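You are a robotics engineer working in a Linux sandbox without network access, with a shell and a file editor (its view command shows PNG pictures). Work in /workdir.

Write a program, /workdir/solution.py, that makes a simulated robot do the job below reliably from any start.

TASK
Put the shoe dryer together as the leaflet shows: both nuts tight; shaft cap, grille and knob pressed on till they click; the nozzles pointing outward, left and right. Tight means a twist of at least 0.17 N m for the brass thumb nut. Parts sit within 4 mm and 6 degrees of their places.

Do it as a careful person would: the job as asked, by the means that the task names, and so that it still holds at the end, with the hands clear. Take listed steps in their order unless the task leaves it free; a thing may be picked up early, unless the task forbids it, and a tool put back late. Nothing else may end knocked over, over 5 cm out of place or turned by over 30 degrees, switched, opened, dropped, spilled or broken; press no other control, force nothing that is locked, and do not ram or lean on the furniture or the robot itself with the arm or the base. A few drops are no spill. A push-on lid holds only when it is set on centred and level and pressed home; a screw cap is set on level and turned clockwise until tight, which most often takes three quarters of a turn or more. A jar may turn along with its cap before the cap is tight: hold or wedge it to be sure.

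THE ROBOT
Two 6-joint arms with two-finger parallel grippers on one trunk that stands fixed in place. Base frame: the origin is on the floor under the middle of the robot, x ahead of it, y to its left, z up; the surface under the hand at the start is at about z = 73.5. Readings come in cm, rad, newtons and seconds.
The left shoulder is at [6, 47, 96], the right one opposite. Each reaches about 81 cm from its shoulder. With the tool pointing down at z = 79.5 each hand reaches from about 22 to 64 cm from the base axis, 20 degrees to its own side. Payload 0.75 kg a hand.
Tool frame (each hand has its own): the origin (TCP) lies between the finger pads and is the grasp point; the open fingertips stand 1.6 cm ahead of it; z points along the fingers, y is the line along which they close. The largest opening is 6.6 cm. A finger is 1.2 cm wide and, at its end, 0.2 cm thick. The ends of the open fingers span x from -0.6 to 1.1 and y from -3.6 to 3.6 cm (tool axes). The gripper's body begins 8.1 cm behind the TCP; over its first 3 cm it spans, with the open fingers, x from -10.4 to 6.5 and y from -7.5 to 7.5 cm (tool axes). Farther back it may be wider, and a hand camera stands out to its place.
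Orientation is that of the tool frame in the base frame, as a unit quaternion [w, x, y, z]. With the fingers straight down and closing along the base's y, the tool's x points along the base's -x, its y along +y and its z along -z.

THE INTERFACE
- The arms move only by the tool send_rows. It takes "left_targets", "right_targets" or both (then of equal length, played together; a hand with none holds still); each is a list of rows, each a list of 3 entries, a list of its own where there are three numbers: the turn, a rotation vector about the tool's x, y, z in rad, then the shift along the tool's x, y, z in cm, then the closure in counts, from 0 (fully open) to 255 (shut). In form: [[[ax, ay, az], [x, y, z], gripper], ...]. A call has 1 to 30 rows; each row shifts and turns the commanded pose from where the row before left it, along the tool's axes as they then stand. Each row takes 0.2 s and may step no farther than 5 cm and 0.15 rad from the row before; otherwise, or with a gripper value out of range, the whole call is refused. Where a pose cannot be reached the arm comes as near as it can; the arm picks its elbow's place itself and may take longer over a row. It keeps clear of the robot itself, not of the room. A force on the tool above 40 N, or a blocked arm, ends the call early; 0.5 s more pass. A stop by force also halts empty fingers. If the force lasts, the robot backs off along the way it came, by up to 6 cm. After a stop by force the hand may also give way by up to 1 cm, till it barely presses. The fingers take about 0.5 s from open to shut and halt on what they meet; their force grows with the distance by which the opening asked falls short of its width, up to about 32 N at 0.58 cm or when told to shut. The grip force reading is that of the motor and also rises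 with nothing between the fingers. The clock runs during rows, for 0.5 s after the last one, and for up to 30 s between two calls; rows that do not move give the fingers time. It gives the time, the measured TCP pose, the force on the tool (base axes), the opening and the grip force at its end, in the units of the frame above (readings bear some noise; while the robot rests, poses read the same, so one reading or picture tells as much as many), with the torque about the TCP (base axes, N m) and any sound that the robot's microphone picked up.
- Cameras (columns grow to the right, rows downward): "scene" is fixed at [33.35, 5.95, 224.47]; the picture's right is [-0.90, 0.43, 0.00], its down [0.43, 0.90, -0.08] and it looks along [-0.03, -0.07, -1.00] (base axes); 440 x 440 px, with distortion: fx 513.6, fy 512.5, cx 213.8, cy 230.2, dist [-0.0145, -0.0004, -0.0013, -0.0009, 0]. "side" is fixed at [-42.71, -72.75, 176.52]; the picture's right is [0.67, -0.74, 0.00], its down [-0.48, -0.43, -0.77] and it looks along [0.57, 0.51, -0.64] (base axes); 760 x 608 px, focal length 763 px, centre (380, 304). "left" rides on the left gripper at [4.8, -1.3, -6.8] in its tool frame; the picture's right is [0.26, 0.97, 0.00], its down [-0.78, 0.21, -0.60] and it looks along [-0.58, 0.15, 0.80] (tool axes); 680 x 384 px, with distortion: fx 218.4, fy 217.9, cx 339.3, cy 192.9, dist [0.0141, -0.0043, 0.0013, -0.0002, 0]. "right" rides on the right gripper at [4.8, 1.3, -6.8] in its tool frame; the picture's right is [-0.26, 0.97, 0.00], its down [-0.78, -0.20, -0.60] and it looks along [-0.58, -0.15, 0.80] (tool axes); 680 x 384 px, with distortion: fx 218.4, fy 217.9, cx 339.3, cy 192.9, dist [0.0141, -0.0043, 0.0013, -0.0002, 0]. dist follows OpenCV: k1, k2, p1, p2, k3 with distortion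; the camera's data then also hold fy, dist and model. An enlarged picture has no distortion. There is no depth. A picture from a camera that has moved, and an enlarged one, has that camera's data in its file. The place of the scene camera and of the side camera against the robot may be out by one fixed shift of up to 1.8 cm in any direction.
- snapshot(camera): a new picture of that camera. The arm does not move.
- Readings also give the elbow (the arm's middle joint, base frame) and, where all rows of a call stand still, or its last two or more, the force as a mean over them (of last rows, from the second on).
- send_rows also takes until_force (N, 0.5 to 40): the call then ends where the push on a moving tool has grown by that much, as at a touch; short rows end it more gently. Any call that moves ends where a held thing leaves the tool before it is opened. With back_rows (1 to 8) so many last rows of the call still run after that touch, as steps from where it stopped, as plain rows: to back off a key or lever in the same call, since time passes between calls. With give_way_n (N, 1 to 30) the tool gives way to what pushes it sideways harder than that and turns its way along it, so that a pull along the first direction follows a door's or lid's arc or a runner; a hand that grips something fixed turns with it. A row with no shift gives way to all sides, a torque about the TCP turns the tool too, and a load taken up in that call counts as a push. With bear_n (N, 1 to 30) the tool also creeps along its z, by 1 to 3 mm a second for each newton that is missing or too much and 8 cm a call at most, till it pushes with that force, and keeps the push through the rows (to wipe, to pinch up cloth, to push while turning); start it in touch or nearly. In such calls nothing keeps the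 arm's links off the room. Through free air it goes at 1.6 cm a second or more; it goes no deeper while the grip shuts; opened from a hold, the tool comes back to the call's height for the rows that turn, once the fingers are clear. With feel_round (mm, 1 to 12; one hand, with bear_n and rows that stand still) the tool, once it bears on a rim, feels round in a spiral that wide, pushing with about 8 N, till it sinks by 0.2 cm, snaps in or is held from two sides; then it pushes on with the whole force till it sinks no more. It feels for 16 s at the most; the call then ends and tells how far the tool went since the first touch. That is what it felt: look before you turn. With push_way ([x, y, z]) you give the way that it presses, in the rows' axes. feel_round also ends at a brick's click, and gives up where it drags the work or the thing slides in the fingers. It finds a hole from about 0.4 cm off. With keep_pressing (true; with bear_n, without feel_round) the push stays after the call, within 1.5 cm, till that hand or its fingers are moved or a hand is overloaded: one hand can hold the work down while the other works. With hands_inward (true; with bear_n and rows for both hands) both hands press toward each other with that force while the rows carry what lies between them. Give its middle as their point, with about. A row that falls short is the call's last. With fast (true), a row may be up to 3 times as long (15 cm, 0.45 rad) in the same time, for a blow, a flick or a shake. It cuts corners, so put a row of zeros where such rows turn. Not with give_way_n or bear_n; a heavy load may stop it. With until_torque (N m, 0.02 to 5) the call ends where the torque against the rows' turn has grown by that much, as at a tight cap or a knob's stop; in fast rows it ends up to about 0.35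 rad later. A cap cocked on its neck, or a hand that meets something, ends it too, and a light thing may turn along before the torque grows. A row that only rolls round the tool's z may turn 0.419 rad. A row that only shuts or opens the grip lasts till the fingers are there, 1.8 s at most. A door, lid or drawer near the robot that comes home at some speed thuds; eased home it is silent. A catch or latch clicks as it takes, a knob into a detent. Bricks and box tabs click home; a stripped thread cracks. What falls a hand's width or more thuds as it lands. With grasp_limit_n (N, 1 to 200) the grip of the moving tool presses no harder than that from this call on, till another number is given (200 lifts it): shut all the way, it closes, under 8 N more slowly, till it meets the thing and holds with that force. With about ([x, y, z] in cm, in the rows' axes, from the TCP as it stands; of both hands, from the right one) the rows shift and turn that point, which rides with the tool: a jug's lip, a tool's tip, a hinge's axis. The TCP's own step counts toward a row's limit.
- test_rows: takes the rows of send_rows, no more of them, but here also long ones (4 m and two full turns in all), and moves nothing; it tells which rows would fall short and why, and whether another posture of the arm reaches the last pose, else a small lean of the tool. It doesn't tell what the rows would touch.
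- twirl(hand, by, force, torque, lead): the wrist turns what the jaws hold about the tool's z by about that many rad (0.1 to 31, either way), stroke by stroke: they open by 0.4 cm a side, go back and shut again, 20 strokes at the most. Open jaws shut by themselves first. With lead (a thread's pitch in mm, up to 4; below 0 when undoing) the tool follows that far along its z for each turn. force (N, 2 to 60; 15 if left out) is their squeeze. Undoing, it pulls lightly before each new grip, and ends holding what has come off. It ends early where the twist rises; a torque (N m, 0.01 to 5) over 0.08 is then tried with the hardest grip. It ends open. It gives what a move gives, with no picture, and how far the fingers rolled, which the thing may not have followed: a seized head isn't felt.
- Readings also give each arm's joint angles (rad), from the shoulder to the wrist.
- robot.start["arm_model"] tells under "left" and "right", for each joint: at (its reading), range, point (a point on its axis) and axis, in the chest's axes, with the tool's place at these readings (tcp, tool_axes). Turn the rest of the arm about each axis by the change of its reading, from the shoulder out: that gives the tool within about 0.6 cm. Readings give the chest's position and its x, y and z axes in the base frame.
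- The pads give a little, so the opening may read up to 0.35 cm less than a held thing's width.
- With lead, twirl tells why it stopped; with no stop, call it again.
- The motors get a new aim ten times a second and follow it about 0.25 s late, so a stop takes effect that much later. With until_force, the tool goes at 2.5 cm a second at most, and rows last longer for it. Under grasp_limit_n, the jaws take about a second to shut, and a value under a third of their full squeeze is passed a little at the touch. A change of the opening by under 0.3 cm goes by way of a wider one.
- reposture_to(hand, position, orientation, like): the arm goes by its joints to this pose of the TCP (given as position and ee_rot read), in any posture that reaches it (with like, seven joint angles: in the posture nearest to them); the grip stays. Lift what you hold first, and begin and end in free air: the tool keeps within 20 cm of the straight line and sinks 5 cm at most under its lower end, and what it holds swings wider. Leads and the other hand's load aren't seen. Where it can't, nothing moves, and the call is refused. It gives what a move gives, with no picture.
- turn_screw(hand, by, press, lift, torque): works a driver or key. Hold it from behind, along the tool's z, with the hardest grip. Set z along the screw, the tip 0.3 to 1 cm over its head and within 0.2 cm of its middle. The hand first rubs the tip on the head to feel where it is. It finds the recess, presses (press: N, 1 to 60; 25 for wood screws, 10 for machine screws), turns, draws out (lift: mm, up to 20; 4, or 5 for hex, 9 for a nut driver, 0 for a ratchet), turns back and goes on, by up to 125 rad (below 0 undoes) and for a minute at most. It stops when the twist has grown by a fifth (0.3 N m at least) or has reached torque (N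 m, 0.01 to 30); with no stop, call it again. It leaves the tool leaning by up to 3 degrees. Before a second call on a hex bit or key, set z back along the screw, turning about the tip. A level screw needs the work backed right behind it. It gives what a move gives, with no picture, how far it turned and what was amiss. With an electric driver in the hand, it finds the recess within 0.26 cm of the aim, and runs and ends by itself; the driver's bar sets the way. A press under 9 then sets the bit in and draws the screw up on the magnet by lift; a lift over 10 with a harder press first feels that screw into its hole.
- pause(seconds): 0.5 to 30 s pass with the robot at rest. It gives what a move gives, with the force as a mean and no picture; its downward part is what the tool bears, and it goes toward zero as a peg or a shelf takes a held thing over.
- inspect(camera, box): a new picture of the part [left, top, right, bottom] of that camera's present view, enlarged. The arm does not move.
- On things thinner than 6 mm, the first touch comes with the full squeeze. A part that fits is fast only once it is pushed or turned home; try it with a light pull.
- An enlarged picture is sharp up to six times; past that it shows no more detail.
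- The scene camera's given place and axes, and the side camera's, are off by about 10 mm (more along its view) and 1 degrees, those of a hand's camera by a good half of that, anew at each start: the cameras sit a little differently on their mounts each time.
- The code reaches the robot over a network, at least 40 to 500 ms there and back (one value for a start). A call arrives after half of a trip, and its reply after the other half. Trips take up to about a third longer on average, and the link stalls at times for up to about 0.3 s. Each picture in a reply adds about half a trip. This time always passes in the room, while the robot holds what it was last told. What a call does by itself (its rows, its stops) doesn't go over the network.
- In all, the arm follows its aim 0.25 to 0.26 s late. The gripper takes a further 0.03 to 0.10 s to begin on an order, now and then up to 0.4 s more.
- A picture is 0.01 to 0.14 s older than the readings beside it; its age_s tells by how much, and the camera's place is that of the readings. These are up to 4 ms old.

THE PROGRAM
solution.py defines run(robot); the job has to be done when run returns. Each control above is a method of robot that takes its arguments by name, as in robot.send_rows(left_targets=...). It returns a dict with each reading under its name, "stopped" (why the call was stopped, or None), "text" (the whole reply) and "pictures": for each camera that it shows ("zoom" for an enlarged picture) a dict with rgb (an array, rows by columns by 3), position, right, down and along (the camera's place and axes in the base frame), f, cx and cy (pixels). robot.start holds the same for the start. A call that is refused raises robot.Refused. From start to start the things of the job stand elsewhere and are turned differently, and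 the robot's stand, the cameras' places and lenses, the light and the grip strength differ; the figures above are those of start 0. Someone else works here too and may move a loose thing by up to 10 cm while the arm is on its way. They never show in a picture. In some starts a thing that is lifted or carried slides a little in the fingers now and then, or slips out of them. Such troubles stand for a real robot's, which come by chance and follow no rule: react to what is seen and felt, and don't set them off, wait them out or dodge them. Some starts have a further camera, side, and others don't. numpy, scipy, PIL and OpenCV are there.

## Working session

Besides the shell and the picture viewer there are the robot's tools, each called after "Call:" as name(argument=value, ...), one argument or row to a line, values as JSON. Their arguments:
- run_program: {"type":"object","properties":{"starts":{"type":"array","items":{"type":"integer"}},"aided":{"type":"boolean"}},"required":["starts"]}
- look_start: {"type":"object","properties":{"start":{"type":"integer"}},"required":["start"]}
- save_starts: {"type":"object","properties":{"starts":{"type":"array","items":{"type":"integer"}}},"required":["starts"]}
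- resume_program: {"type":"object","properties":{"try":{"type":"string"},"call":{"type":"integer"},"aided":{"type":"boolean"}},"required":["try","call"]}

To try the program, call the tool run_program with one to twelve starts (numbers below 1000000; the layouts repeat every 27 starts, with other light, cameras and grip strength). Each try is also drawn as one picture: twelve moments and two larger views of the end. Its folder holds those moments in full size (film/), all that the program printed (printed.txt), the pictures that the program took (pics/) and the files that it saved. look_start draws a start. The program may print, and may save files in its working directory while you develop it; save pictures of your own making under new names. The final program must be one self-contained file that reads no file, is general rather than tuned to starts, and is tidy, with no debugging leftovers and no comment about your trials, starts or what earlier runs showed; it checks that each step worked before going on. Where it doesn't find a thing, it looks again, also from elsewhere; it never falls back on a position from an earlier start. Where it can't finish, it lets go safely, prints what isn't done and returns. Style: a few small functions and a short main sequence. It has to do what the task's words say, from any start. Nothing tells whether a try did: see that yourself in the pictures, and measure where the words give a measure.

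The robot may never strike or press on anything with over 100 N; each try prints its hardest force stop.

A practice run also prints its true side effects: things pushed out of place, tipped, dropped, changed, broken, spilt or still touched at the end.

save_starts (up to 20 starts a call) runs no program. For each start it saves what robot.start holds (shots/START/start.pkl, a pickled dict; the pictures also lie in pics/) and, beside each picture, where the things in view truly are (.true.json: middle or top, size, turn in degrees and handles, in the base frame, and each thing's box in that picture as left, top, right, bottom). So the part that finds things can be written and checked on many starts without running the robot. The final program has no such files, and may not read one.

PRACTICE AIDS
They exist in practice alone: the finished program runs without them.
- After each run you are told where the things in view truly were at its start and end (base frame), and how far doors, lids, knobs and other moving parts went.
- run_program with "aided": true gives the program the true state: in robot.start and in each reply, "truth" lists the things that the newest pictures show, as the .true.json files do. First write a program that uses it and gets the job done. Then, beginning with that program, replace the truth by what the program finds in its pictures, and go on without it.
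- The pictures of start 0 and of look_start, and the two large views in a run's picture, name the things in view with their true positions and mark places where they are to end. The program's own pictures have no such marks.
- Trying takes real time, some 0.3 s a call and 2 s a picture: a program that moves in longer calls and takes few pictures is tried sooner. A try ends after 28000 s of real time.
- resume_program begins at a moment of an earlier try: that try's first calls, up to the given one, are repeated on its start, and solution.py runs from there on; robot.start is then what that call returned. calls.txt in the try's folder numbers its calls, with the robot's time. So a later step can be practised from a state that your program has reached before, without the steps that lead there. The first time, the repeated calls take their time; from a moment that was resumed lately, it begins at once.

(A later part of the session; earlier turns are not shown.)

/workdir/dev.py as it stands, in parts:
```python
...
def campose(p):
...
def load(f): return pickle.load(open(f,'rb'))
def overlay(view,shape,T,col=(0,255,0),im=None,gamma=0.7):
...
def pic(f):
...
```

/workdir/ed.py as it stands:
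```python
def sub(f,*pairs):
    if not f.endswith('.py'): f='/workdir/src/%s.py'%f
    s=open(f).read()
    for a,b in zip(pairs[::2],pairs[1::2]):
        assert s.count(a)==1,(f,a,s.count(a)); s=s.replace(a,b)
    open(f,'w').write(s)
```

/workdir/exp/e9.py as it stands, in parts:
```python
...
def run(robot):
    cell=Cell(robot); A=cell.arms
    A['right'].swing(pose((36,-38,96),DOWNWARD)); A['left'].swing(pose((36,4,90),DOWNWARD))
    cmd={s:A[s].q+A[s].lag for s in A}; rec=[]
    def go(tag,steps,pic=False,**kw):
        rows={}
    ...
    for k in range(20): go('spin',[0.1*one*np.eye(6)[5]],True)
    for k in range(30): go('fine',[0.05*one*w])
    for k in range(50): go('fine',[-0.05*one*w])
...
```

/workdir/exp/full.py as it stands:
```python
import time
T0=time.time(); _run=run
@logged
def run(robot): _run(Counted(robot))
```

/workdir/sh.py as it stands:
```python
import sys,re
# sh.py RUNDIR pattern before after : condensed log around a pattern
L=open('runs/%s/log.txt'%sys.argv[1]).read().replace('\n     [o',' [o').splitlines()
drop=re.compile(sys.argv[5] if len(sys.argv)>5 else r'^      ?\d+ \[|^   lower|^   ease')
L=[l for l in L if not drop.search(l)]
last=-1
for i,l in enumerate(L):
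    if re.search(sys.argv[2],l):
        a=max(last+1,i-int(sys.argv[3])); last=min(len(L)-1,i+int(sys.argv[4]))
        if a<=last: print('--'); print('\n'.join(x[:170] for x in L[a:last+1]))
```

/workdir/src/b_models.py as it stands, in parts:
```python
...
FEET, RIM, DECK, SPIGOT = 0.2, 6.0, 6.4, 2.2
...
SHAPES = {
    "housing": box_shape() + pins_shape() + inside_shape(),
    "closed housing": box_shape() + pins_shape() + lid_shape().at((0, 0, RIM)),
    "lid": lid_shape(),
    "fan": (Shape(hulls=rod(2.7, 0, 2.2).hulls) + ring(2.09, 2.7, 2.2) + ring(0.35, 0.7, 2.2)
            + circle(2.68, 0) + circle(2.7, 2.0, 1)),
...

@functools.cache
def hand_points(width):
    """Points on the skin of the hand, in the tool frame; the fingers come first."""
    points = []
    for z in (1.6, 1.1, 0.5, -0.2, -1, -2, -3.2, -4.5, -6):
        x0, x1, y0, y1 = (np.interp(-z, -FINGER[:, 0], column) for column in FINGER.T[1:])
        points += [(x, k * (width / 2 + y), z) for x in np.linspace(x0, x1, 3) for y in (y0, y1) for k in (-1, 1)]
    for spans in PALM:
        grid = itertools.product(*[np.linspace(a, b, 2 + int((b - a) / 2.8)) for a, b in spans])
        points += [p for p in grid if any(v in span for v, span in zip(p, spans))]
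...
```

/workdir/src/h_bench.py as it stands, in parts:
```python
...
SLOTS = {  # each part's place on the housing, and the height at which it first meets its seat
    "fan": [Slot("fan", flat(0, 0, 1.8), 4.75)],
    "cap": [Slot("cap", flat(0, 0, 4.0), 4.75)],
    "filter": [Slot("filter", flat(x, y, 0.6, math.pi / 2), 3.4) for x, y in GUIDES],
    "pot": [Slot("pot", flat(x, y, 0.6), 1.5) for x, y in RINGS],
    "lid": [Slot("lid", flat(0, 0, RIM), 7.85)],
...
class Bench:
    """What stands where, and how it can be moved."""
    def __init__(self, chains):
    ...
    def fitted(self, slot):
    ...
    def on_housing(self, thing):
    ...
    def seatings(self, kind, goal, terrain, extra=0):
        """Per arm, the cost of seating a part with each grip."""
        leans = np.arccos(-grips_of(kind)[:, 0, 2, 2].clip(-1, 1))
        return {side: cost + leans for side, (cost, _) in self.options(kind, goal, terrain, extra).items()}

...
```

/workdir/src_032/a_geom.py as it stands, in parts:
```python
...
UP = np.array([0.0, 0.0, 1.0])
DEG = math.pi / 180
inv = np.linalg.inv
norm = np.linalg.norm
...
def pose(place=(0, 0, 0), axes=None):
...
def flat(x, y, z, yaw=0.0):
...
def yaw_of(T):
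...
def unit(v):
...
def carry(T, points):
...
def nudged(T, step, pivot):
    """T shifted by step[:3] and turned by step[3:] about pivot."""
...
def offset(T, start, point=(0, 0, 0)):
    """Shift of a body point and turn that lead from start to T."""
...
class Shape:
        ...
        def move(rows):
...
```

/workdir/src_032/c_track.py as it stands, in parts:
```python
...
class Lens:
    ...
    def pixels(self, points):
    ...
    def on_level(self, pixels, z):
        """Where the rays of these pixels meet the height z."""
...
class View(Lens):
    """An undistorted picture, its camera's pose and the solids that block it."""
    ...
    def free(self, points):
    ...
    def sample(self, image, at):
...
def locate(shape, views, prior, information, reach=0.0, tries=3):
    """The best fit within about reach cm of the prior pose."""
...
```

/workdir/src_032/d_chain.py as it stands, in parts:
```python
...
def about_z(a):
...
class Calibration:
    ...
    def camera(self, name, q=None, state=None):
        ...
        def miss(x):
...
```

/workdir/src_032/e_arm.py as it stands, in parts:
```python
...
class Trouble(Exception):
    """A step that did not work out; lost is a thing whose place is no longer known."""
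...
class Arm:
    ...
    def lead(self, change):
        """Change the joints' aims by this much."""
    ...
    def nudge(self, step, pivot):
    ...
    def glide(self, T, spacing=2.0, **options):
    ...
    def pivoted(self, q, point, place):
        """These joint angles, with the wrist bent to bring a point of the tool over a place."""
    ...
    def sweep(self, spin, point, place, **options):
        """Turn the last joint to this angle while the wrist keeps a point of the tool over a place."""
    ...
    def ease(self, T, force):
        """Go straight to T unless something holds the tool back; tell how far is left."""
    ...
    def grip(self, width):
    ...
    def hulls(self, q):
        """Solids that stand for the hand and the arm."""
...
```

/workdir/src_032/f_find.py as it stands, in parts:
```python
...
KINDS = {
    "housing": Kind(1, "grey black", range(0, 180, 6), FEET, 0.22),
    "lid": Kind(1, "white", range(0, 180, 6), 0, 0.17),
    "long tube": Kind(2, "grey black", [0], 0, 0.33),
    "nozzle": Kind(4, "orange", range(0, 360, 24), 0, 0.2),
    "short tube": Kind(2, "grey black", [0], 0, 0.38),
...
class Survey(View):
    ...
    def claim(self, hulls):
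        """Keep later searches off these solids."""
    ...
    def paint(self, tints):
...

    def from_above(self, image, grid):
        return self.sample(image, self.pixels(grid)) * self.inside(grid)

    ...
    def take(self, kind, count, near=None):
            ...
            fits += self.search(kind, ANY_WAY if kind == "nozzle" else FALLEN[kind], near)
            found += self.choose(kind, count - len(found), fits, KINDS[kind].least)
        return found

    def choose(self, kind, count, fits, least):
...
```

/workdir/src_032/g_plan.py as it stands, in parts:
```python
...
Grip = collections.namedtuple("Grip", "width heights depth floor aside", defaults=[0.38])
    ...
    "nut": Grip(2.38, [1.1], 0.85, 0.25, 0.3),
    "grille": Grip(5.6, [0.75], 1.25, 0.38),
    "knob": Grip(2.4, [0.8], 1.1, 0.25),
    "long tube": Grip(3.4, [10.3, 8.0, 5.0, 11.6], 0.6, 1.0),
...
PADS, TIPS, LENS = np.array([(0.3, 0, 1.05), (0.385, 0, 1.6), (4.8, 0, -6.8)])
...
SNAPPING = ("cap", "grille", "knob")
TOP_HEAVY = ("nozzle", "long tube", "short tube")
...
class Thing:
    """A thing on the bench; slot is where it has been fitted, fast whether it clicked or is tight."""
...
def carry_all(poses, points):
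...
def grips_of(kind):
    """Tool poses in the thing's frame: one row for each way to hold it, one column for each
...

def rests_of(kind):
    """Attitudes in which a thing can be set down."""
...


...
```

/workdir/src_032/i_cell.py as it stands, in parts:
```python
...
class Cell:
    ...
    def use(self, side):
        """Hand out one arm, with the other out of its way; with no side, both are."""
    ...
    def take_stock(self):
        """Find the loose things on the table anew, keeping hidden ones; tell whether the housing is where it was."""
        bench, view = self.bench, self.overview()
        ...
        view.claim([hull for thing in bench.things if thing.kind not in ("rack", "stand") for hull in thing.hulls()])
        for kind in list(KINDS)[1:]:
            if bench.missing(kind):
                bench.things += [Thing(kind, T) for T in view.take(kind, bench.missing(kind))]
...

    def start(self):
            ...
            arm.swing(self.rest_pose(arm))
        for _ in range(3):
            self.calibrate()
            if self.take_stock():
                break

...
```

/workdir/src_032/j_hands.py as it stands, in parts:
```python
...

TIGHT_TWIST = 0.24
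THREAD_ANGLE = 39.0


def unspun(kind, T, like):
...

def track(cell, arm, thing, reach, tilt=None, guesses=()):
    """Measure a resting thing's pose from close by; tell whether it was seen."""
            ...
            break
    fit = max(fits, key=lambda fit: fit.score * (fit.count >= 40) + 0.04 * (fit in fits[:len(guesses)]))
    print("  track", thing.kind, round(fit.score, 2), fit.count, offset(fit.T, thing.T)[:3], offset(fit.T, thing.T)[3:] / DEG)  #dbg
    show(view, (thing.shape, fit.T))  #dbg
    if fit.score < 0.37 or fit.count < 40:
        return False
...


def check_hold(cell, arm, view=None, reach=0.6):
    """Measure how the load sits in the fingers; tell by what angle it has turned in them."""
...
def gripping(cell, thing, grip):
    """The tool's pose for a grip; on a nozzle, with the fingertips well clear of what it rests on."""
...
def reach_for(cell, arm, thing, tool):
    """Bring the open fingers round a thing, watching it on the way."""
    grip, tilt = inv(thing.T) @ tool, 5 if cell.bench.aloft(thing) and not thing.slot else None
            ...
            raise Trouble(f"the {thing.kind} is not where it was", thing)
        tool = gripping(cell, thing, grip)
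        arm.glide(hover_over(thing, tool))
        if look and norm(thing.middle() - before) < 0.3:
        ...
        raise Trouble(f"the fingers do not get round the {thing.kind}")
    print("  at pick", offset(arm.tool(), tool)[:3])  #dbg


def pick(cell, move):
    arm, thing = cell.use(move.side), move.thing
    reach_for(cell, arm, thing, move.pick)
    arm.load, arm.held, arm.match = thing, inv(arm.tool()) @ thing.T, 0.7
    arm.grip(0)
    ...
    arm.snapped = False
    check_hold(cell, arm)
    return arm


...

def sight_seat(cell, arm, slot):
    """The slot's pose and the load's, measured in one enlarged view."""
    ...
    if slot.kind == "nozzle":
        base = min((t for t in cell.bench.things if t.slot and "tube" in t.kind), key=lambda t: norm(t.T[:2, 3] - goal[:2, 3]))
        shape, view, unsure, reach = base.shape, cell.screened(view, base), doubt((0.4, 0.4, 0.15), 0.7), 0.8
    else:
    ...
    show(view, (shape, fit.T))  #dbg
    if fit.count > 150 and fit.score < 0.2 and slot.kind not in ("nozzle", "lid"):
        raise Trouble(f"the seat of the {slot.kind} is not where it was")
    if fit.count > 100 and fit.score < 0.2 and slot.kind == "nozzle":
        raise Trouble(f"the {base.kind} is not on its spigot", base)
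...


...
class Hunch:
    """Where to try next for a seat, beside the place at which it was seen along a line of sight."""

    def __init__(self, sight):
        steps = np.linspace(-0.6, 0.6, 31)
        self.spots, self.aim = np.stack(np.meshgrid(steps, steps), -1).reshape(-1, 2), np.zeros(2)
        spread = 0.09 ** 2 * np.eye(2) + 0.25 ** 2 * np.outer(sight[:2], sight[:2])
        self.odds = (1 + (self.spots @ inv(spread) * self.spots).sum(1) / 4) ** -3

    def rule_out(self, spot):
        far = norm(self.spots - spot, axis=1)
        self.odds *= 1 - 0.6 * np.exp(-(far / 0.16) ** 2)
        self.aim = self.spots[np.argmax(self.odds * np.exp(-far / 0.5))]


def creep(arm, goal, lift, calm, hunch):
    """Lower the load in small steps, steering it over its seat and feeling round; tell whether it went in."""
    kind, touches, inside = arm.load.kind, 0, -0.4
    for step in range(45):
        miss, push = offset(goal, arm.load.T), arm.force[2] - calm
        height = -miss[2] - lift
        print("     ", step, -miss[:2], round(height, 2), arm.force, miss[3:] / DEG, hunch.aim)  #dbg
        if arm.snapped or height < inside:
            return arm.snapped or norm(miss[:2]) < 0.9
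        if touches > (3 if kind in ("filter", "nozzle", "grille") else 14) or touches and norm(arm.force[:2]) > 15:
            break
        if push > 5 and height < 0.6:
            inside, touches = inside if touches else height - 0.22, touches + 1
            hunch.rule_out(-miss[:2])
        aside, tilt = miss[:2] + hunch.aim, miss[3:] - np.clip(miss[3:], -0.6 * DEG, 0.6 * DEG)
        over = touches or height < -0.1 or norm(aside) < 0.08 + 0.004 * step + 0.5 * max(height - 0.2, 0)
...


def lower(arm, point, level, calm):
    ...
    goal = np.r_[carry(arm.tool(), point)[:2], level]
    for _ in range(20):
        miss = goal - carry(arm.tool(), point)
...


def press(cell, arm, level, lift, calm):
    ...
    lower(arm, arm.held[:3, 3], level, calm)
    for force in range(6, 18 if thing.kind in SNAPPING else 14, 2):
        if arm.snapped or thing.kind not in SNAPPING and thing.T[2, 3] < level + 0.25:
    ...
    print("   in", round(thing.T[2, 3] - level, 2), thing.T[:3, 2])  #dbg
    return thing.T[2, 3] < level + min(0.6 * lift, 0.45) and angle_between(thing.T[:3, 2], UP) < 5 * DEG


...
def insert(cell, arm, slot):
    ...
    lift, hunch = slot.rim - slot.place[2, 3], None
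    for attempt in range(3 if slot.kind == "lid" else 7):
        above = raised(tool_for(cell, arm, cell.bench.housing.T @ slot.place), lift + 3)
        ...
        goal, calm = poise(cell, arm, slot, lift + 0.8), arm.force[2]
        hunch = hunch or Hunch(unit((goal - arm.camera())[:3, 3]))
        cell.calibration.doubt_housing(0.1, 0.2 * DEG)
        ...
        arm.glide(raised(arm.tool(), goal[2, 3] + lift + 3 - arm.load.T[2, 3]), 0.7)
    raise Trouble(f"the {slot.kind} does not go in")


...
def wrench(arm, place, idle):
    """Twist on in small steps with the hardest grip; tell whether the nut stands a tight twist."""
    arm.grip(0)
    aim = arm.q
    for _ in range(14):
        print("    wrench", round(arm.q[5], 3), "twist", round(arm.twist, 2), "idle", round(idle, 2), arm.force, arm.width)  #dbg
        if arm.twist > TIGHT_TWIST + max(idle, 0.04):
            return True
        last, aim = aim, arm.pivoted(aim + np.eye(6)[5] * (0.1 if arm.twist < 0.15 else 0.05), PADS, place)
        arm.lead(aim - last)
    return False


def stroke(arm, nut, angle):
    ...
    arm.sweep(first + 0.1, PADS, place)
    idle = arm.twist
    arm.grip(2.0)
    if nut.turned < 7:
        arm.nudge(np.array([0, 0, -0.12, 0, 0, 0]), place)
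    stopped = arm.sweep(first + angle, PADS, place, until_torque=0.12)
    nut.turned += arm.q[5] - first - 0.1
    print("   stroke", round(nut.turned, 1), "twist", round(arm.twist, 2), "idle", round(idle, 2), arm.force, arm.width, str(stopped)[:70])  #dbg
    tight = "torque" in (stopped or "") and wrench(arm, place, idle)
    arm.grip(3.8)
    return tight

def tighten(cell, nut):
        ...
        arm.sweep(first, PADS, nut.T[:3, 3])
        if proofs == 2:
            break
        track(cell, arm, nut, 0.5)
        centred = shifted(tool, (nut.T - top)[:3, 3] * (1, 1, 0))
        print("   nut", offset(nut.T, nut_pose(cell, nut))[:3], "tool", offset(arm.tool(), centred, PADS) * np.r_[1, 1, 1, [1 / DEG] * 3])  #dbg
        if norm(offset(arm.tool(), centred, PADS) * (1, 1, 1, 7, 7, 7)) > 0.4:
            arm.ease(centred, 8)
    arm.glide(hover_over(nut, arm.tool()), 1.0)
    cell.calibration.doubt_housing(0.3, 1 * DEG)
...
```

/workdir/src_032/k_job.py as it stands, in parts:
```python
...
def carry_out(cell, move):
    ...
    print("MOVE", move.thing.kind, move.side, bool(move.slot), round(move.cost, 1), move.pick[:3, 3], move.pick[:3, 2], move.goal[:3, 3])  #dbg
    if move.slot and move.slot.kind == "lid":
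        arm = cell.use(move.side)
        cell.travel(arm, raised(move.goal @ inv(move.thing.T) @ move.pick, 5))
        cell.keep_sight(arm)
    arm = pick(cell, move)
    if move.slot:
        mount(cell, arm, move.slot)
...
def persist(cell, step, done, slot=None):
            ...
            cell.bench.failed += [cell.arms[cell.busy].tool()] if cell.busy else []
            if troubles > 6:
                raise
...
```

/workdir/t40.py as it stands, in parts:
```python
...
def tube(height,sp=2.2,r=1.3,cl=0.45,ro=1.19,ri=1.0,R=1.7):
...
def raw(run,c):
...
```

```bash
cd /workdir && cat > e33.py <<'E'
from ed import sub
sub('g_plan','"grille": Grip(5.6, [0.75], 1.25, 0.38),','"grille": Grip(5.6, [0.95], 1.25, 0.58),',
 '"knob": Grip(2.4, [0.8], 1.1, 0.25),','"knob": Grip(2.4, [0.95], 1.1, 0.42),',
 '''def rests_of(kind):''','''@functools.cache
def seating_costs(kind):
    """A cost for leaning grips, and for those from which a nozzle hides its seat from the camera."""
    grips = grips_of(kind)[:, 0]
    slant = np.arccos(unit(carry_all(grips, LENS[None]))[:, 0, 2])
    return np.arccos(-grips[:, 2, 2].clip(-1, 1)) + 3 * (kind == "nozzle") * (1 - slant / (28 * DEG)).clip(0)


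def rests_of(kind):''')
sub('h_bench','''        leans = np.arccos(-grips_of(kind)[:, 0, 2, 2].clip(-1, 1))
        return {side: cost + leans for side,''','''        return {side: cost + seating_costs(kind) for side,''')
sub('f_find','''    def from_above(self, image, grid):''','''    def belies(self, thing):
        """Whether much of a thing's place is in sight and has another colour."""
        other = self.open - self.paint(KINDS[thing.kind].tints)
        return self.sample(other, self.pixels(carry(thing.T, thing.shape.body))[None]).mean() > 0.3

    def from_above(self, image, grid):''',
'''            found += self.choose(kind, count - len(found), fits, KINDS[kind].least)''',
'''            wary = 0.05 * min(3, sum(ghost.kind == kind for ghost in self.ghosts))
            found += self.choose(kind, count - len(found), fits, KINDS[kind].least + wary)''')
sub('i_cell','''        """Find the loose things on the table anew, keeping hidden ones; tell whether the housing is where it was."""''',
'''        """Find anew the loose things that have left their places; tell whether the housing is where it was."""''',
'''        for kind in list(KINDS)[1:]:
''','''        stayed = [thing for thing in former if thing.kind != "lid" and not view.belies(thing)]
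        view.claim([hull for thing in stayed for hull in thing.hulls()])
        bench.things += stayed
        for kind in list(KINDS)[1:]:
''')
sub('j_hands','''TIGHT_TWIST = 0.24
''','''TIGHT_TWIST = 0.2
TOUCHES = {"nozzle": 1, "filter": 3, "grille": 3}
ATTEMPTS = {"nozzle": 10, "lid": 3}
''',
'''def track(cell, arm, thing, reach, tilt=None, guesses=()):''','''def belief(view, thing, fit):
    """How well a fit is borne out; a nozzle must also show its colour."""
    points = carry(fit.T, thing.shape.body)
    red, _, blue = view.sample(view.rgb, view.pixels(points)[None])[0].T + 5.0
    orange = (red > 2.1 * blue)[view.free(points)]
    share = orange.mean() if thing.kind == "nozzle" and len(orange) > 5 else 1
    return fit.score * (fit.count >= 40) * min(1, share / 0.75)


def other_ways(bench, thing, T):
    """Poses that a thing seen poorly at T may have instead: a nozzle turned, a tube cocked on its spigot."""
    if thing.kind == "nozzle" and T[2, 2] > 0.9:
        return [T @ flat(0, 0, 0, a * DEG) for a in range(20, 360, 20)]
    leans = [about_z(a * DEG)[0] * lean * DEG for lean in (10, 20) for a in range(0, 360, 45)]
    cocked = [nudged(thing.T, np.r_[0, 0, 0, lean], carry(thing.T, SPIGOT * UP)) for lean in leans]
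    return cocked if "tube" in thing.kind and bench.on_housing(thing) else []


def track(cell, arm, thing, reach, tilt=None, guesses=()):''',
'''    fit = max(fits, key=lambda fit: fit.score * (fit.count >= 40) + 0.04 * (fit in fits[:len(guesses)]))
    print("  track", thing.kind, round(fit.score, 2), fit.count,''','''    fit = max(fits, key=lambda fit: belief(view, thing, fit) + 0.04 * (fit in fits[:len(guesses)]))
    if belief(view, thing, fit) < 0.6:
        others = [locate(thing.shape, [view], T, unsure, 0.8, 1) for T in other_ways(cell.bench, thing, fit.T)]
        fit = max([fit] + others, key=lambda f: belief(view, thing, f) + 0.08 * (f is fit))
    print("  track", thing.kind, round(belief(view, thing, fit), 2), fit.count, round(fit.score, 2),''',
'''    if fit.score < 0.37 or fit.count < 40:''','''    if belief(view, thing, fit) < 0.37:''',
'''    """Bring the open fingers round a thing, watching it on the way."""''',
'''    """Bring the open fingers round a thing, watching it on the way; tell whether the grip still suits it."""''',
'''        tool = gripping(cell, thing, grip)
''','''        if norm(offset(thing.T @ grip, tool)[3:]) > 25 * DEG:
            return False
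        tool = gripping(cell, thing, grip)
''',
'''    print("  at pick", offset(arm.tool(), tool)[:3])  #dbg


def pick(cell, move):
    arm, thing = cell.use(move.side), move.thing
    reach_for(cell, arm, thing, move.pick)
    arm.load,''','''    print("  at pick", offset(arm.tool(), tool)[:3])  #dbg
    return True


def pick(cell, arm, thing):
    arm.load,''',
'''    check_hold(cell, arm)
    return arm
''','''    check_hold(cell, arm)
''',
'''def sight_seat(cell, arm, slot):''','''def tube_under(cell, slot):
    """The tube that a nozzle's slot lies on."""
    return next(cell.bench.fitted(tube) for tube in SLOTS["tube"] if norm((tube.place - slot.place)[:2, 3]) < 1)


def sight_seat(cell, arm, slot):''',
'''        base = min((t for t in cell.bench.things if t.slot and "tube" in t.kind), key=lambda t: norm(t.T[:2, 3] - goal[:2, 3]))
''','''        base = tube_under(cell, slot)
''',
'''    if fit.count > 150 and fit.score < 0.2''','''    if slot.kind == "nozzle" and TRUTH.get(cell.robot.n - 1): nozzle_truth(cell, arm, seen)  #dbg
    if fit.count > 150 and fit.score < 0.2''',
'''    if fit.count > 100 and fit.score < 0.2 and''','''    if fit.count > 100 and fit.score < 0.35 and''',
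'''    def __init__(self, sight):
        steps = np.linspace(-0.6, 0.6, 31)
        self.spots, self.aim = np.stack(np.meshgrid(steps, steps), -1).reshape(-1, 2), np.zeros(2)
        spread = 0.09 ** 2 * np.eye(2) + 0.25 ** 2 * np.outer(sight[:2], sight[:2])
        self.odds = (1 + (self.spots @ inv(spread) * self.spots).sum(1) / 4) ** -3
''','''    def __init__(self, sight, kind):
        steps = np.linspace(-0.8, 0.8, 41)
        self.spots, self.aim = np.stack(np.meshgrid(steps, steps), -1).reshape(-1, 2), np.zeros(2)
        error, self.capture = (0.3, 0.3) if kind == "nozzle" else (0.09, 0.16)
        spread = error ** 2 * np.eye(2) + 0.25 ** 2 * np.outer(sight[:2], sight[:2])
        self.odds = (1 + (self.spots @ inv(spread) * self.spots).sum(1) / 4) ** -3
''',
'''        far = norm(self.spots - spot, axis=1)
        self.odds *= 1 - 0.6 * np.exp(-(far / 0.16) ** 2)
        self.aim = self.spots[np.argmax(self.odds * np.exp(-far / 0.5))]''','''        far = norm(self.spots - spot, axis=1) / self.capture
        self.odds *= 1 - 0.6 * np.exp(-far ** 2)
        self.aim = self.spots[np.argmax(self.odds * np.exp(-far / 3))]''',
'''    """Lower the load in small steps, steering it over its seat and feeling round; tell whether it went in."""
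    kind, touches, inside = arm.load.kind, 0, -0.4
''','''    """Lower the load in small steps, steering it over its seat and feeling round; tell whether it went in.
    A nozzle is not slid about, since its tube would rock along."""
    kind, touches, aim = arm.load.kind, 0, hunch.aim
    inside = -0.7 if kind in TOP_HEAVY else -0.4
''',
'''miss[3:] / DEG, hunch.aim)  #dbg''','''miss[3:] / DEG, aim)  #dbg''',
'''touches > (3 if kind in ("filter", "nozzle", "grille") else 14) or''','''touches > TOUCHES.get(kind, 14) or''',
'''            inside, touches = inside if touches else height - 0.22, touches + 1
            hunch.rule_out(-miss[:2])
        aside, tilt = miss[:2] + hunch.aim,''','''            inside, touches = inside if touches or kind in TOP_HEAVY else height - 0.22, touches + 1
            hunch.rule_out(-miss[:2])
            aim = aim if kind == "nozzle" else hunch.aim
        aside, tilt = miss[:2] + aim,''',
'''    for force in range(6, 18 if thing.kind in SNAPPING else 14, 2):''','''    for force in range(6, 18 if thing.kind in SNAPPING else 8 if thing.kind in TOP_HEAVY else 14, 2):''',
'''    return thing.T[2, 3] < level + min(0.6 * lift, 0.45) and''','''    return -0.5 < thing.T[2, 3] - level < min(0.6 * lift, 0.45) and''',
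'''range(3 if slot.kind == "lid" else 7):''','''range(ATTEMPTS.get(slot.kind, 7)):''',
'''Hunch(unit((goal - arm.camera())[:3, 3]))''','''Hunch(unit((goal - arm.camera())[:3, 3]), slot.kind)''',
'''    raise Trouble(f"the {slot.kind} does not go in")''','''    raise Trouble(f"the {slot.kind} does not go in", tube_under(cell, slot) if slot.kind == "nozzle" else None)''',
'''    """Twist on in small steps with the hardest grip; tell whether the nut stands a tight twist."""
    arm.grip(0)
    aim = arm.q
''','''    """Twist on in small steps with the hardest grip, stopping if the fingers slip; tell the twist that the nut stood."""
    arm.grip(0)
    aim, width, peak, firm = arm.q, arm.width, 0.0, arm.q[5]
''',
'''        if arm.twist > TIGHT_TWIST + max(idle, 0.04):
            return True
        last, aim = aim, arm.pivoted(aim + np.eye(6)[5] * (0.1 if arm.twist < 0.15 else 0.05), PADS, place)
        arm.lead(aim - last)
    return False
''','''        twist = arm.twist - max(idle, 0.02)
        peak, firm = max(peak, twist), firm if peak > 0.15 else arm.q[5]
        if peak > 0.26 or twist < peak - 0.08 or arm.q[5] > firm + 0.2 or abs(arm.width - width) > 0.08:
            break
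        last, aim = aim, arm.pivoted(aim + np.eye(6)[5] * (0.1 if twist < 0.13 else 0.05), PADS, place)
        arm.lead(aim - last)
    return peak
''',
'''    idle = arm.twist
    arm.grip(2.0)
    if nut.turned < 7:
        arm.nudge(np.array([0, 0, -0.12, 0, 0, 0]), place)
    stopped = arm.sweep(first + angle, PADS, place, until_torque=0.12)
    nut.turned += arm.q[5] - first - 0.1
''','''    idle, stopped = arm.twist, None
    arm.grip(2.0)
    if arm.width > 2.2:
        if nut.turned < 7:
            arm.nudge(np.array([0, 0, -0.12, 0, 0, 0]), place)
        stopped = arm.sweep(first + angle, PADS, place, until_torque=0.12)
        nut.turned += arm.q[5] - first - 0.1
''',
'''and wrench(arm, place, idle)
''','''and wrench(arm, place, idle) > TIGHT_TWIST
''',
'''        if proofs == 2:
            break
        track(cell, arm, nut, 0.5)
''','''        if proofs == 2 or not track(cell, arm, nut, 0.5):
            break
''',
'''        if norm(offset(arm.tool(), centred, PADS) * (1, 1, 1, 7, 7, 7)) > 0.4:
            arm.ease(centred, 8)
''','''        for _ in range(3):
            if norm(offset(arm.tool(), centred, PADS) * (1, 1, 1, 7, 7, 7)) > 0.4:
                arm.glide(centred, 0.5)
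''')
sub('k_job','''    if move.slot and move.slot.kind == "lid":
        arm = cell.use(move.side)
''','''    arm = cell.use(move.side)
    if move.slot and move.slot.kind == "lid":
''',
'''    arm = pick(cell, move)
''','''    if not reach_for(cell, arm, move.thing, move.pick):
        return
    pick(cell, arm, move.thing)
''','range(20):','range(30):','troubles > 6','troubles > 11')
E
python e33.py && grep -n "reach_for\|pick(" src/*.py; python - <<'E'
import re
L=open('/workdir/runs/032_start93/log.txt').read()
b=re.findall(r'(?s)TIGHTEN.*?(?:TIGHT \d|Trouble)',L)
for x in b[:1]: print('\n'.join(l[:150] for l in x.replace('\n     [o',' [o').splitlines() if not l.startswith('  track'))[:6000])
E
```

```text
src/j_hands.py:98:def reach_for(cell, arm, thing, tool):
src/j_hands.py:122:def pick(cell, arm, thing):
src/j_hands.py:397:    reach_for(cell, arm, nut, tool)
src/k_job.py:13:    if not reach_for(cell, arm, move.thing, move.pick):
src/k_job.py:15:    pick(cell, arm, move.thing)
TIGHTEN left 6.9 3.9000000000000012 [ 0.07 -0.08 -0.99]
  travel right [ 24. -66. 106.] risk 1.3 37
  travel left [46.11  4.34 86.93] risk 1.2 34
   ease 1.73 left 0.4 [-1.2  1.2  0.1] None
   ease 0.4 left 0.17 [ 1.6 -1.4 -2.4] None
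  at pick [0.03 0.16 0.05]
   stroke 3.8 twist 0.01 idle 0.03 [ 7.1 -5.4  2.2] 2.3 None
   nut [ 0.13 -0.24  0.19] tool [-0.03 -0.12  1.06 -0.87  0.09  0.26]
   ease 1.06 left 0.17 [ 3.2 -2.2 -0.2] stopped in row 3 (left hand): the force 
   stroke 7.6 twist 0.02 idle -0.03 [-2.2  2.  -0.4] 2.35 None
   nut [ 0.15 -0.27  0.14] tool [-0.1  -0.02 -0.12 -0.46  0.32  0.24]
   stroke 11.4 twist 0.04 idle -0.01 [-4.   3.6  0.4] 2.37 None
   nut [ 0.34 -0.3   0.16] tool [-0.08 -0.11  0.12 -0.88 -0.07  0.32]
   stroke 15.2 twist 0.06 idle 0.02 [-0.1  0.3  0.4] 2.37 None
   nut [ 0.34 -0.32  0.16] tool [ 0.02  0.05  0.22 -0.3  -0.19 -0.06]
   stroke 19.0 twist 0.05 idle 0.06 [0.3 1.3 0.5] 2.36 None
   nut [ 0.49 -0.48  0.14] tool [-0.27  0.17  0.12 -0.21  0.05 -0.06]
   stroke 22.8 twist 0.01 idle -0.01 [-2.3  3.2  0. ] 2.36 None
   nut [ 0.5  -0.46  0.09] tool [ 0.01 -0.05  0.26 -0.84 -0.45  0.74]
   stroke 26.6 twist 0.02 idle 0.03 [-1.5  2.2  0. ] 2.37 None
   nut [ 0.57 -0.52  0.14] tool [-0.1  -0.03  0.3  -0.8  -0.32  0.18]
   stroke 30.4 twist -0.02 idle 0.01 [ 2.8 -0.4  4. ] 2.39 None
   nut [ 0.83 -0.71  0.16] tool [-0.35  0.12  0.37 -0.97 -0.15  0.34]
   ease 0.53 left 0.55 [ 2.3 -1.7  2.5] stopped in row 2 (left hand): the force 
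   stroke 31.6 twist -0.07 idle -0.02 [-2.5  2.9  1. ] 2.33 stopped in row 11 (left hand): the torque grew by the amount asked; th
    wrench -1.056 twist -0.02 idle -0.02 [-2.2  2.   1.3] 2.3
    wrench -0.976 twist 0.06 idle -0.02 [-3.7  2.6 -0.3] 2.32
    wrench -0.871 twist 0.1 idle -0.02 [-7.3  5.   1.6] 2.32
    wrench -0.774 twist 0.1 idle -0.02 [-4.4  4.1  0.5] 2.32
    wrench -0.671 twist 0.08 idle -0.02 [-5.9  6.2  1.9] 2.32
    wrench -0.57 twist 0.11 idle -0.02 [-2.4  3.9  2.9] 2.29
    wrench -0.47 twist 0.06 idle -0.02 [-2.4  3.4  7. ] 2.29
    wrench -0.374 twist 0.1 idle -0.02 [-2.7  2.8  9.6] 2.29
    wrench -0.269 twist 0.06 idle -0.02 [-1.3  4.   5.7] 2.29
    wrench -0.171 twist 0.05 idle -0.02 [-2.8  3.7  4.2] 2.28
    wrench -0.067 twist 0.02 idle -0.02 [0.2 2.7 0. ] 2.28
    wrench 0.028 twist 0.04 idle -0.02 [-7.5  8.  -0.2] 2.28
    wrench 0.129 twist 0.06 idle -0.02 [-8.2  8.6  0. ] 2.28
    wrench 0.232 twist 0.04 idle -0.02 [-7.1  8.3 -0.7] 2.28
   nut [ 0.94 -0.81  0.13] tool [-0.22 -0.11 -0.43 -1.24 -0.54  0.49]
   ease 0.51 left 0.55 [ 4.  -3.3  6.8] stopped in row 2 (left hand): the force 
   stroke 31.7 twist -0.04 idle -0.02 [-2.2  1.6  1.3] 2.34 stopped in row 3 (left hand): the torque grew by the amount asked; the
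    wrench -2.101 twist -0.04 idle -0.02 [-1.2  2.2 -0.6] 2.33
    wrench -2.017 twist 0.05 idle -0.02 [ 1.1 -1.9 -1.4] 2.33
    wrench -1.912 twist 0.11 idle -0.02 [ 4.2 -3.2 -1.8] 2.33
    wrench -1.813 twist 0.07 idle -0.02 [ 3.2 -2.5  2.4] 2.33
    wrench -1.713 twist 0.06 idle -0.02 [ 2.2 -3.   3.5] 2.33
    wrench -1.612 twist 0.07 idle -0.02 [-2.4  0.7  1. ] 2.34
    wrench -1.512 twist 0.08 idle -0.02 [-4.   2.9  0.8] 2.33
    wrench -1.414 twist 0.12 idle -0.02 [-5.4  3.7  0.6] 2.33
    wrench -1.317 twist 0.11 idle -0.02 [-3.   0.5  0.3] 2.33
    wrench -1.212 twist 0.06 idle -0.02 [-3.2  1.3  3.9] 2.33
    wrench -1.11 twist 0.12 idle -0.02 [-3.1  2.6  4.4] 2.33
    wrench -1.015 twist 0.08 idle -0.02 [-7.3  7.3  1.1] 2.34
    wrench -0.909 twist 0.14 idle -0.02 [-8.9  7.1  1.3] 2.34
    wrench -0.815 twist 0.1 idle -0.02 [-7.4  7.5  1.8] 2.33
   nut [ 0.92 -0.82  0.1 ] tool [ 0.05  0.54 -0.38 -0.27 -1.56 -0.13]
   ease 0.67 left 0.5 [ 4.6 -5.6  4.8] stopped in row 2 (left hand): the force 
   stroke 31.8 twist -0.0 idle 0.09 [-0.6  1.9 -1.7] 2.43 stopped in row 3 (left hand): the torque grew by the amount asked; the
    wrench -2.155 twist 0.01 idle 0.09 [-1.3  1.7 -0.7] 2.43
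    wrench -2.066 twist 0.05 idle 0.09 [ 1.4 -1.   0.1] 2.43
    wrench -1.967 twist 0.07 idle 0.09 [ 1.2 -3.4  1.1] 2.43
    wrench -1.87 twist 0.07 idle 0.09 [ 1.8 -2.1  2.1] 2.43
    wrench -1.769 twist 0.11 idle 0.09 [ 1.2 -2.   1.3] 2.43
    wrench -1.67 twist 0.06 idle 0.09 [ 2.5 -2.8  1.1] 2.43
    wrench -1.573 twist 0.06 idle 0.09 [ 2.6 -2.6  0.1] 2.43
    wrench -1.481 twist 0.14 idle 0.09 [-2.3  0.7 -1.8] 2.43
    wrench -1.373 twist 0.07 idle 0.09 [-1.2  2.6 -1.6] 2.43
    wrench -1.271 twist 0.03 idle 0.09 [-3.6  3.4 -1.9] 2.43
    wrench -1.168 twist 0.06 idle 0.09 [-2.6  0.8 -1.2] 2.43
    wrench -1.07 twist 0.06 idle 0.09 [0.1 0.8 7.8] 2.44
    wrench -0.969 twist 0.09 idle 0.09 [-4.5  5.6 -4.3] 2.44
    wrench -0.864 twist 0.02 idle 0.09 [-2.3  2.6  1.5] 2.42
   nut [ 0.95 -0.79  0.06] tool [ 0.11  0.16 -0.31 -1.9  -3.18  0.23]
   ease 0.38 left 0.54 [-6.7  6.5  0.9] None
   ease 0.54 left 0.17 [ 2.1 -2.  -1.7] None
   stroke 35.6 twist 0.01 idle -0.01 [ 4.  -1.4 -5.7] 2.31 None
   nut [ 1.18 -1.05  0.08] tool [-0.42  0.23  0.78 -0.09  0.43 -0.33]
   ease 0.91 left 0.46 [-1.5  1.4 -0.9] stopped in row 2 (left hand): the force 
   ease 0.46 left 0.69 [-7.1  7.1 -0.2] None
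   ease 0.69 left 0.5 [ 1.2 -0.8  0.7] stopped in row 1 (left hand): the force 
   stroke 37.1 twist -0.01 idle 0.01 [-6.   6.5 -0.7] 1.98 stopped in row 14 (left hand): the held thing left the tool; the comma
   nut [ 1.18 -1.05  0.1 ] tool [ 0.13 -0.28  0.42  3.18 -0.91 -1.12]
   ease 0.56 left 0.65 [-5.1  7.  -0.9] stopped in row 2 (left hand): the force 
   stroke 40.9 twist -0.05 idle -0.01 [-0.8  0.7  0.6] 1.99 None
   nut [ 1.3  -0.05 -0.45] tool [-0.51 -0.62 -0.07  7.77  1.22 -0.82]
   ease 0.9 left 1.23 [-6.4  5.3  0.4] stopped in row 2 (left hand): the force 
   stroke 44.7 twist 0.01 idle 0.03 [-3.7  3.6  0.7] 2.03 None
   nut [ 1.3  -0.05 -0.45] tool [-0.23 -0.26  0.82  6.25  1.02 -0.78]
   ease 0.95 left 1.67 [-6.2  6.7 -0.8] stopped in row 2 (left hand): the force 
    TEXT 609 left hand out of reach, appr
```

```bash
cd /workdir && python - <<'E'
import pickle
d=pickle.load(open('runs/032_start86/over0.pkl','rb'))
for t in d['truth']:
    if 'nozzle' in t['name'] or 'long' in t['name']: print(t)
E
cat dev.py | head -40
```

```text
{'name': 'long air tube', 'centre': [31.1, -37.7, 80.6], 'size': [3.4, 3.4, 14.2], 'yaw': 84.0, 'tilt': 0, 'foot_top_z': [73.5, 87.7]}
{'name': 'orange nozzle', 'centre': [57.7, -19.7, 77.9], 'size': [6.2, 3.4, 7.3], 'yaw': 171.0, 'tilt': 0, 'foot_top_z': [74.3, 81.6]}
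{'name': 'long air tube', 'centre': [43.3, -50.9, 80.6], 'size': [3.4, 3.4, 14.2], 'yaw': -164.0, 'tilt': 0, 'foot_top_z': [73.5, 87.7]}
{'name': 'orange nozzle', 'centre': [42.2, -34.4, 77.1], 'size': [6.2, 3.4, 7.3], 'yaw': -102.0, 'tilt': 0, 'foot_top_z': [73.5, 80.8]}
{'name': 'orange nozzle', 'centre': [43.7, -42.7, 77.1], 'size': [6.2, 3.4, 7.3], 'yaw': 31.0, 'tilt': 0, 'foot_top_z': [73.5, 80.8]}
{'name': 'orange nozzle', 'centre': [54.4, -40.4, 77.9], 'size': [6.2, 3.4, 7.3], 'yaw': 171.0, 'tilt': 0, 'foot_top_z': [74.3, 81.6]}
import sys,pickle,glob,time,os
sys.path.insert(0,'/workdir')
from mont import mont
PAR={}
def P(n,v): return PAR.setdefault(n,v)
for f in sorted(glob.glob('/workdir/src/[a-y]_*.py')): exec(compile(open(f).read(),f,'exec'))
np.set_printoptions(precision=2,suppress=True,linewidth=200)
def quat(q): return Rotation.from_quat([q[1],q[2],q[3],q[0]]).as_matrix()
def campose(p):
    u,_,v=np.linalg.svd(np.c_[p['right'],p['down'],p['along']]); return pose(p['position'],u@v)
def load(f): return pickle.load(open(f,'rb'))
def overlay(view,shape,T,col=(0,255,0),im=None,gamma=0.7):
    if im is None: im=(255*(view.rgb[:,:,::-1]/255.)**gamma).astype('u1').copy()
    rows=view.visible(shape,T,3000)
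    if len(rows):
        _,at,n=view.project(rows,T); d,s=view.nearest_edges(at,n,rows[:,6],3)
        for a,dd,ss in zip(at,d,s): cv2.circle(im,tuple(np.round(a*4).astype(int)),3,col if abs(dd)<1.5 and ss>.25 else (0,0,255),-1,cv2.LINE_AA,2)
    return im
def merge(tiles,k=3):
    f=tiles[0]['f']; n=440*k
    cx=max(t['cx'] for t in tiles); cy=max(t['cy'] for t in tiles); rgb=np.zeros((n,n,3),'u1')
    for t in tiles:
        s=f/t['f']; M=np.array([[s,0,cx-s*t['cx']],[0,s,cy-s*t['cy']]])
        cv2.warpAffine(t['rgb'],M,(n,n),rgb,cv2.INTER_LINEAR,cv2.BORDER_TRANSPARENT)
    return dict(tiles[0],rgb=rgb,f=f,cx=cx,cy=cy)
import json
def pic(f):
    p=json.load(open(f[:-4]+'.json')); p={k:(np.array(v) if isinstance(v,list) else v) for k,v in p.items()}; p['rgb']=cv2.imread(f)[:,:,::-1]; return p
def survey(s): return load(glob.glob(f'/workdir/runs/*_start{s}/survey.pkl')[0])
NAMES={'dryer housing':'housing','dryer lid':'lid','yellow fan wheel':'fan','red shaft cap':'cap','blue filter':'filter','green charcoal pot':'pot','long air tube':'long tube','short air tube':'short tube','orange nozzle':'nozzle'}
def truths(tr):
    out={}
    for t in tr:
        if t['name'] not in NAMES: continue
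        k=NAMES[t['name']]; T=flat(*t['centre'][:2],t['foot_top_z'][0],t.get('yaw',0)*DEG)
        if k=='nozzle' and t.get('tilt',0)<5: T=T@pose((-1.4,0,0))
        out[(k,)+tuple(np.round(t['centre'],0))]=(k,T,t)
    return list(out.values())
def scene_view(s):
    d=survey(s); m=merge(d['tiles']); V=View(m,campose(m)); tr=truths(d['truth'])
```

```bash
cd /workdir && python - <<'E'
from ed import sub
sub('j_hands','''    if slot.kind == "nozzle" and TRUTH.get(cell.robot.n - 1): nozzle_truth(cell, arm, seen)  #dbg
''','',
'''        stopped = arm.sweep(first + angle, PADS, place, until_torque=0.12)
        nut.turned += arm.q[5] - first - 0.1
''','''        stopped = arm.sweep(first + angle, PADS, place, until_torque=0.12)
''',
'''and wrench(arm, place, idle) > TIGHT_TWIST
''','''and wrench(arm, place, idle) > TIGHT_TWIST
    nut.turned += arm.q[5] - first - 0.1
''')
E
python sh.py 032_start81 "MOVE nozzle" 0 9 | head -70
```

```text
--
MOVE nozzle right True 4.0 [ 32.38 -44.38  75.8 ] [-0.05  0.08 -1.  ] [29.48  5.16 86.  ]
  travel right [ 32.8  -45.03  84.98] risk 1.6 46
  track nozzle 0.74 143 [ 0.43 -0.51 -0.23] [ 2.27 -0.04  2.28] [o231] c999
  track nozzle 0.73 139 [ 0.04  0.02 -0.04] [ 0.2  -0.2  -0.45] [o232] c1001
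  at pick [ 0.05  0.01 -0.02]
  hold 0.74 124 3.21 [-0.05 -0.05 -0.08 -0.28 -1.03 -0.8 ] [o233] c1007
  travel right [29.52  5.44 93.54] risk 1.1 31
  housing 0.84 52 [ 0.01 -0.08 -0.09] [ 0.04  0.01 -0.1 ] [o234] c1010
  hold 0.75 125 3.21 [ 0.01 -0.02  0.03  0.03 -0.1  -0.14] [o235] c1011
  seat 0.72 149 [ 0.05  0.03 -0.01] load off [ 0.32 -0.2   4.   -2.04 -0.72  0.09] [o236] c1011
--
MOVE nozzle right True 5.1 [ 44.   -29.11  75.92] [-0.17 -0.18 -0.97] [37.44  5.94 92.  ]
  travel right [ 45.19 -27.84  83.71] risk 1.1 32
  track nozzle 0.22 151 [-1.41 -0.3  -0.13] [-0.19  5.15  0.99] [o242] c1051
Trouble: the nozzle is not where it was
  travel right [ 24. -66. 106.] risk 0.9 27
  housing 0.74 224 [ 0.13  0.05 -0.03] [ 0.02 -0.   -0.09] [o243] c1061
  found nozzle 0.57 [ 60.23 -48.75  73.43] 1.0
  found nozzle 0.3 [ 30.64 -62.92  75.26] 0.31
  found nozzle 0.28 [ 43.13 -23.65  73.51] 1.0
  AUDIT nozzle [ 34.3 -25.   77.1] 0 9.2 [o244] c1061
--
MOVE nozzle right True 4.4 [ 43.02 -24.32  76.43] [ 0.04  0.5  -0.87] [37.44  5.94 92.  ]
  travel right [ 42.78 -27.34  82.7 ] risk 0.9 26
  track nozzle 0.48 92 [ 0.06  0.71 -0.06] [6.65 2.53 5.97] [o245] c1063
  track nozzle 0.47 99 [ 0.01 -0.01  0.8 ] [-2.6  -0.19 -0.32] [o246] c1065
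  track nozzle 0.45 102 [-0.01 -0.05  0.03] [-4.46 -0.99 -1.16] [o247] c1067
  at pick [0.13 0.11 0.03]
  hold 0.45 84 3.28 [ 0.13  0.33 -0.38 -1.72 -5.17 -3.93] [o248] c1073
  travel right [37.45  5.21 99.81] risk 1.7 19
  housing 0.78 86 [-0.    0.14  0.03] [ 0.1  -0.04 -0.04] [o249] c1075
  hold 0.48 86 3.28 [-0.03 -0.08 -0.06  0.73 -1.38  0.86] [o250] c1076
--
MOVE nozzle left True 4.7 [37.7   6.47 94.33] [-0.01 -0.01 -1.  ] [37.48  6.07 92.  ]
  travel left [ 37.74   6.57 104.05] risk 1.5 43
  track nozzle 0.31 140 [ 0.05 -0.03 -0.61] [-0.61  0.86  2.12] [o269] c1152
Trouble: the nozzle is not where it was
  travel left [ 39.23  12.08 108.8 ] risk 1.4 40
  housing 0.62 284 [ 0.1   0.35 -0.34] [ 0.42  0.53 -0.24] [o270] c1155
  track nozzle 0.32 175 [ 0.24  0.22 -0.06] [-0.11 -0.82 24.83] [o271] c1156
  travel left [ 36.51   9.92 104.1 ] risk 0.6 18
  found nozzle 0.43 [38.38  0.73 80.4 ] 1.0 [o272] c1158
  travel left [  2.  80. 106.] risk 1.5 43
--
MOVE nozzle right True 7.8 [ 30.06 -58.6   77.42] [-0.86  0.03 -0.52] [37.59  6.27 92.  ]
  travel right [ 34.06 -58.75  80.83] risk 0.7 20
  track nozzle 0.22 129 [-3.61 -1.34 -0.21] [-10.61   5.25   5.79] [o275] c1171
Trouble: the nozzle is not where it was
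  travel right [ 24. -66. 106.] risk 0.7 20
  housing 0.71 208 [ 0.02 -0.25 -0.03] [ 0.02 -0.    0.11] [o276] c1181
  found nozzle 0.56 [ 60.31 -48.67  73.43] 1.0
  found nozzle 0.27 [ 33.45 -60.34  76.85] -0.12
  AUDIT nozzle [36.8  6.9 95.7] 0 6.9
  AUDIT nozzle [ 34.3 -25.   77.1] 0 26.2 [o277] c1181
--
MOVE nozzle right True 7.1 [ 30.93 -60.67  77.26] [ 0.52  0.38 -0.76] [37.59  6.27 92.  ]
  travel right [ 28.01 -62.83  82.53] risk 0.5 14
  track nozzle 0.15 134 [-2.09 -1.28 -0.57] [-3.59  5.19 -3.88] [o278] c1183
Trouble: the nozzle is not where it was
  travel right [ 24. -66. 106.] risk 0.5 15
  housing 0.71 208 [ 0.02 -0.25 -0.03] [ 0.02 -0.    0.11] [o279] c1193
  found nozzle 0.56 [ 60.31 -48.66  73.43] 1.0
  found nozzle 0.3 [ 30.75 -62.97  75.23] 0.31
  AUDIT nozzle [36.8  6.9 95.7] 0 6.9
  AUDIT nozzle [ 34.3 -25.   77.1] 0 26.2 [o280] c1193
--
MOVE nozzle right True 8.8 [ 59.7  -48.25  76.41] [ 0.36 -0.2  -0.91] [37.59  6.27 92.  ]
  travel right [ 56.51 -46.45  85.49] risk 0.6 17
  track nozzle 0.72 147 [ 0.18 -0.55 -0.18] [2.35 1.43 0.75] [o281] c1196
```

```bash
cd /workdir && cat > t50.py <<'E'
from t40 import *
import types,dev
show=dev.show=lambda *a:None
p=pic(raw('032_start81',1065)); V=View(p,campose(p))
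b=Bench({}); b.things=[Thing('housing',flat(33,0,73.7))]
cell=types.SimpleNamespace(bench=b,screened=lambda v,*a:v); arm=types.SimpleNamespace(look=lambda *a:V)
c=V.on_level(V.size/2,77.1); print(c)
out=[]
for yaw in range(0,360,60):
    t=Thing('nozzle',flat(c[0],c[1],77.1,yaw*DEG)@pose(-SHAPES['nozzle'].middle)); t0=time.time()
    r=track(cell,arm,t,2.0); print(yaw,r,round(yaw_of(t.T)/DEG),round(time.time()-t0,1)); out.append(overlay(V,t.shape,t.T))
t=Thing('long tube',flat(33,0,80.1)); print(track(cell,arm,t,1.0,2.5,[t.T]))
cv2.imwrite('v/a.png',np.vstack([np.hstack(out[:3]),np.hstack(out[3:])])[::2,::2])
print(seating_costs('nozzle').shape,np.quantile(seating_costs('nozzle'),[0,.2,.5,.9,1]),seating_costs('lid').shape,seating_costs('cap'))
h=Hunch(unit(np.array([.3,0,-1])),'nozzle')
for k in range(10):
    print(h.aim,end=' '); a=h.aim; h.rule_out(a); h.rule_out(a)
E
rm -f v/a.png; python t50.py
```

```text
[ 44.29 -22.5   77.1 ]
  track nozzle 0.42 132 0.42 [ 1.55 -0.32  0.34] [   5.07   -3.09 -174.73]
0 True -175 1.3
  track nozzle 0.71 133 0.71 [0.82 0.93 0.29] [ -0.55  -1.16 117.43]
60 True 177 1.2
  track nozzle 0.71 133 0.71 [-0.6   0.93  0.29] [ 0.08 -1.12 57.41]
120 True 177 1.1
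  track nozzle 0.71 134 0.71 [-1.3  -0.3   0.27] [ 0.51 -1.09 -2.62]
180 True 177 0.1
  track nozzle 0.7 134 0.7 [-0.59 -1.53  0.26] [  1.    -0.84 -62.58]
240 True 177 0.7
  track nozzle 0.7 133 0.7 [ 0.83 -1.52  0.22] [   1.78   -0.6  -122.71]
300 True 177 0.7
  track long tube 0.0 0 0.0 [0. 0. 0.] [0. 0. 0.]
False
(982,) [0.1  0.99 1.49 2.62 3.66] (180,) [0.   0.12 0.26 0.38 0.52 0.65 0.77 0.87 0.99 1.13 1.31 1.57 0.12 0.26 0.38 0.52 0.65 0.77 0.87 0.99 1.13 1.31 1.57]
[0. 0.] [-0.24 -0.08] [ 0.24 -0.16] [0.16 0.28] [-0.2   0.32] [-0.08 -0.4 ] [-0.48 -0.28] [-0.56  0.12] [0.44 0.12] [ 0.52 -0.28] 
```

```bash
cd /workdir && cp -r src src_033 && python build.py exp/common.py exp/full.py && python lint.py
```

```text
2584 lines
unused START
unused brief
unused restore
```

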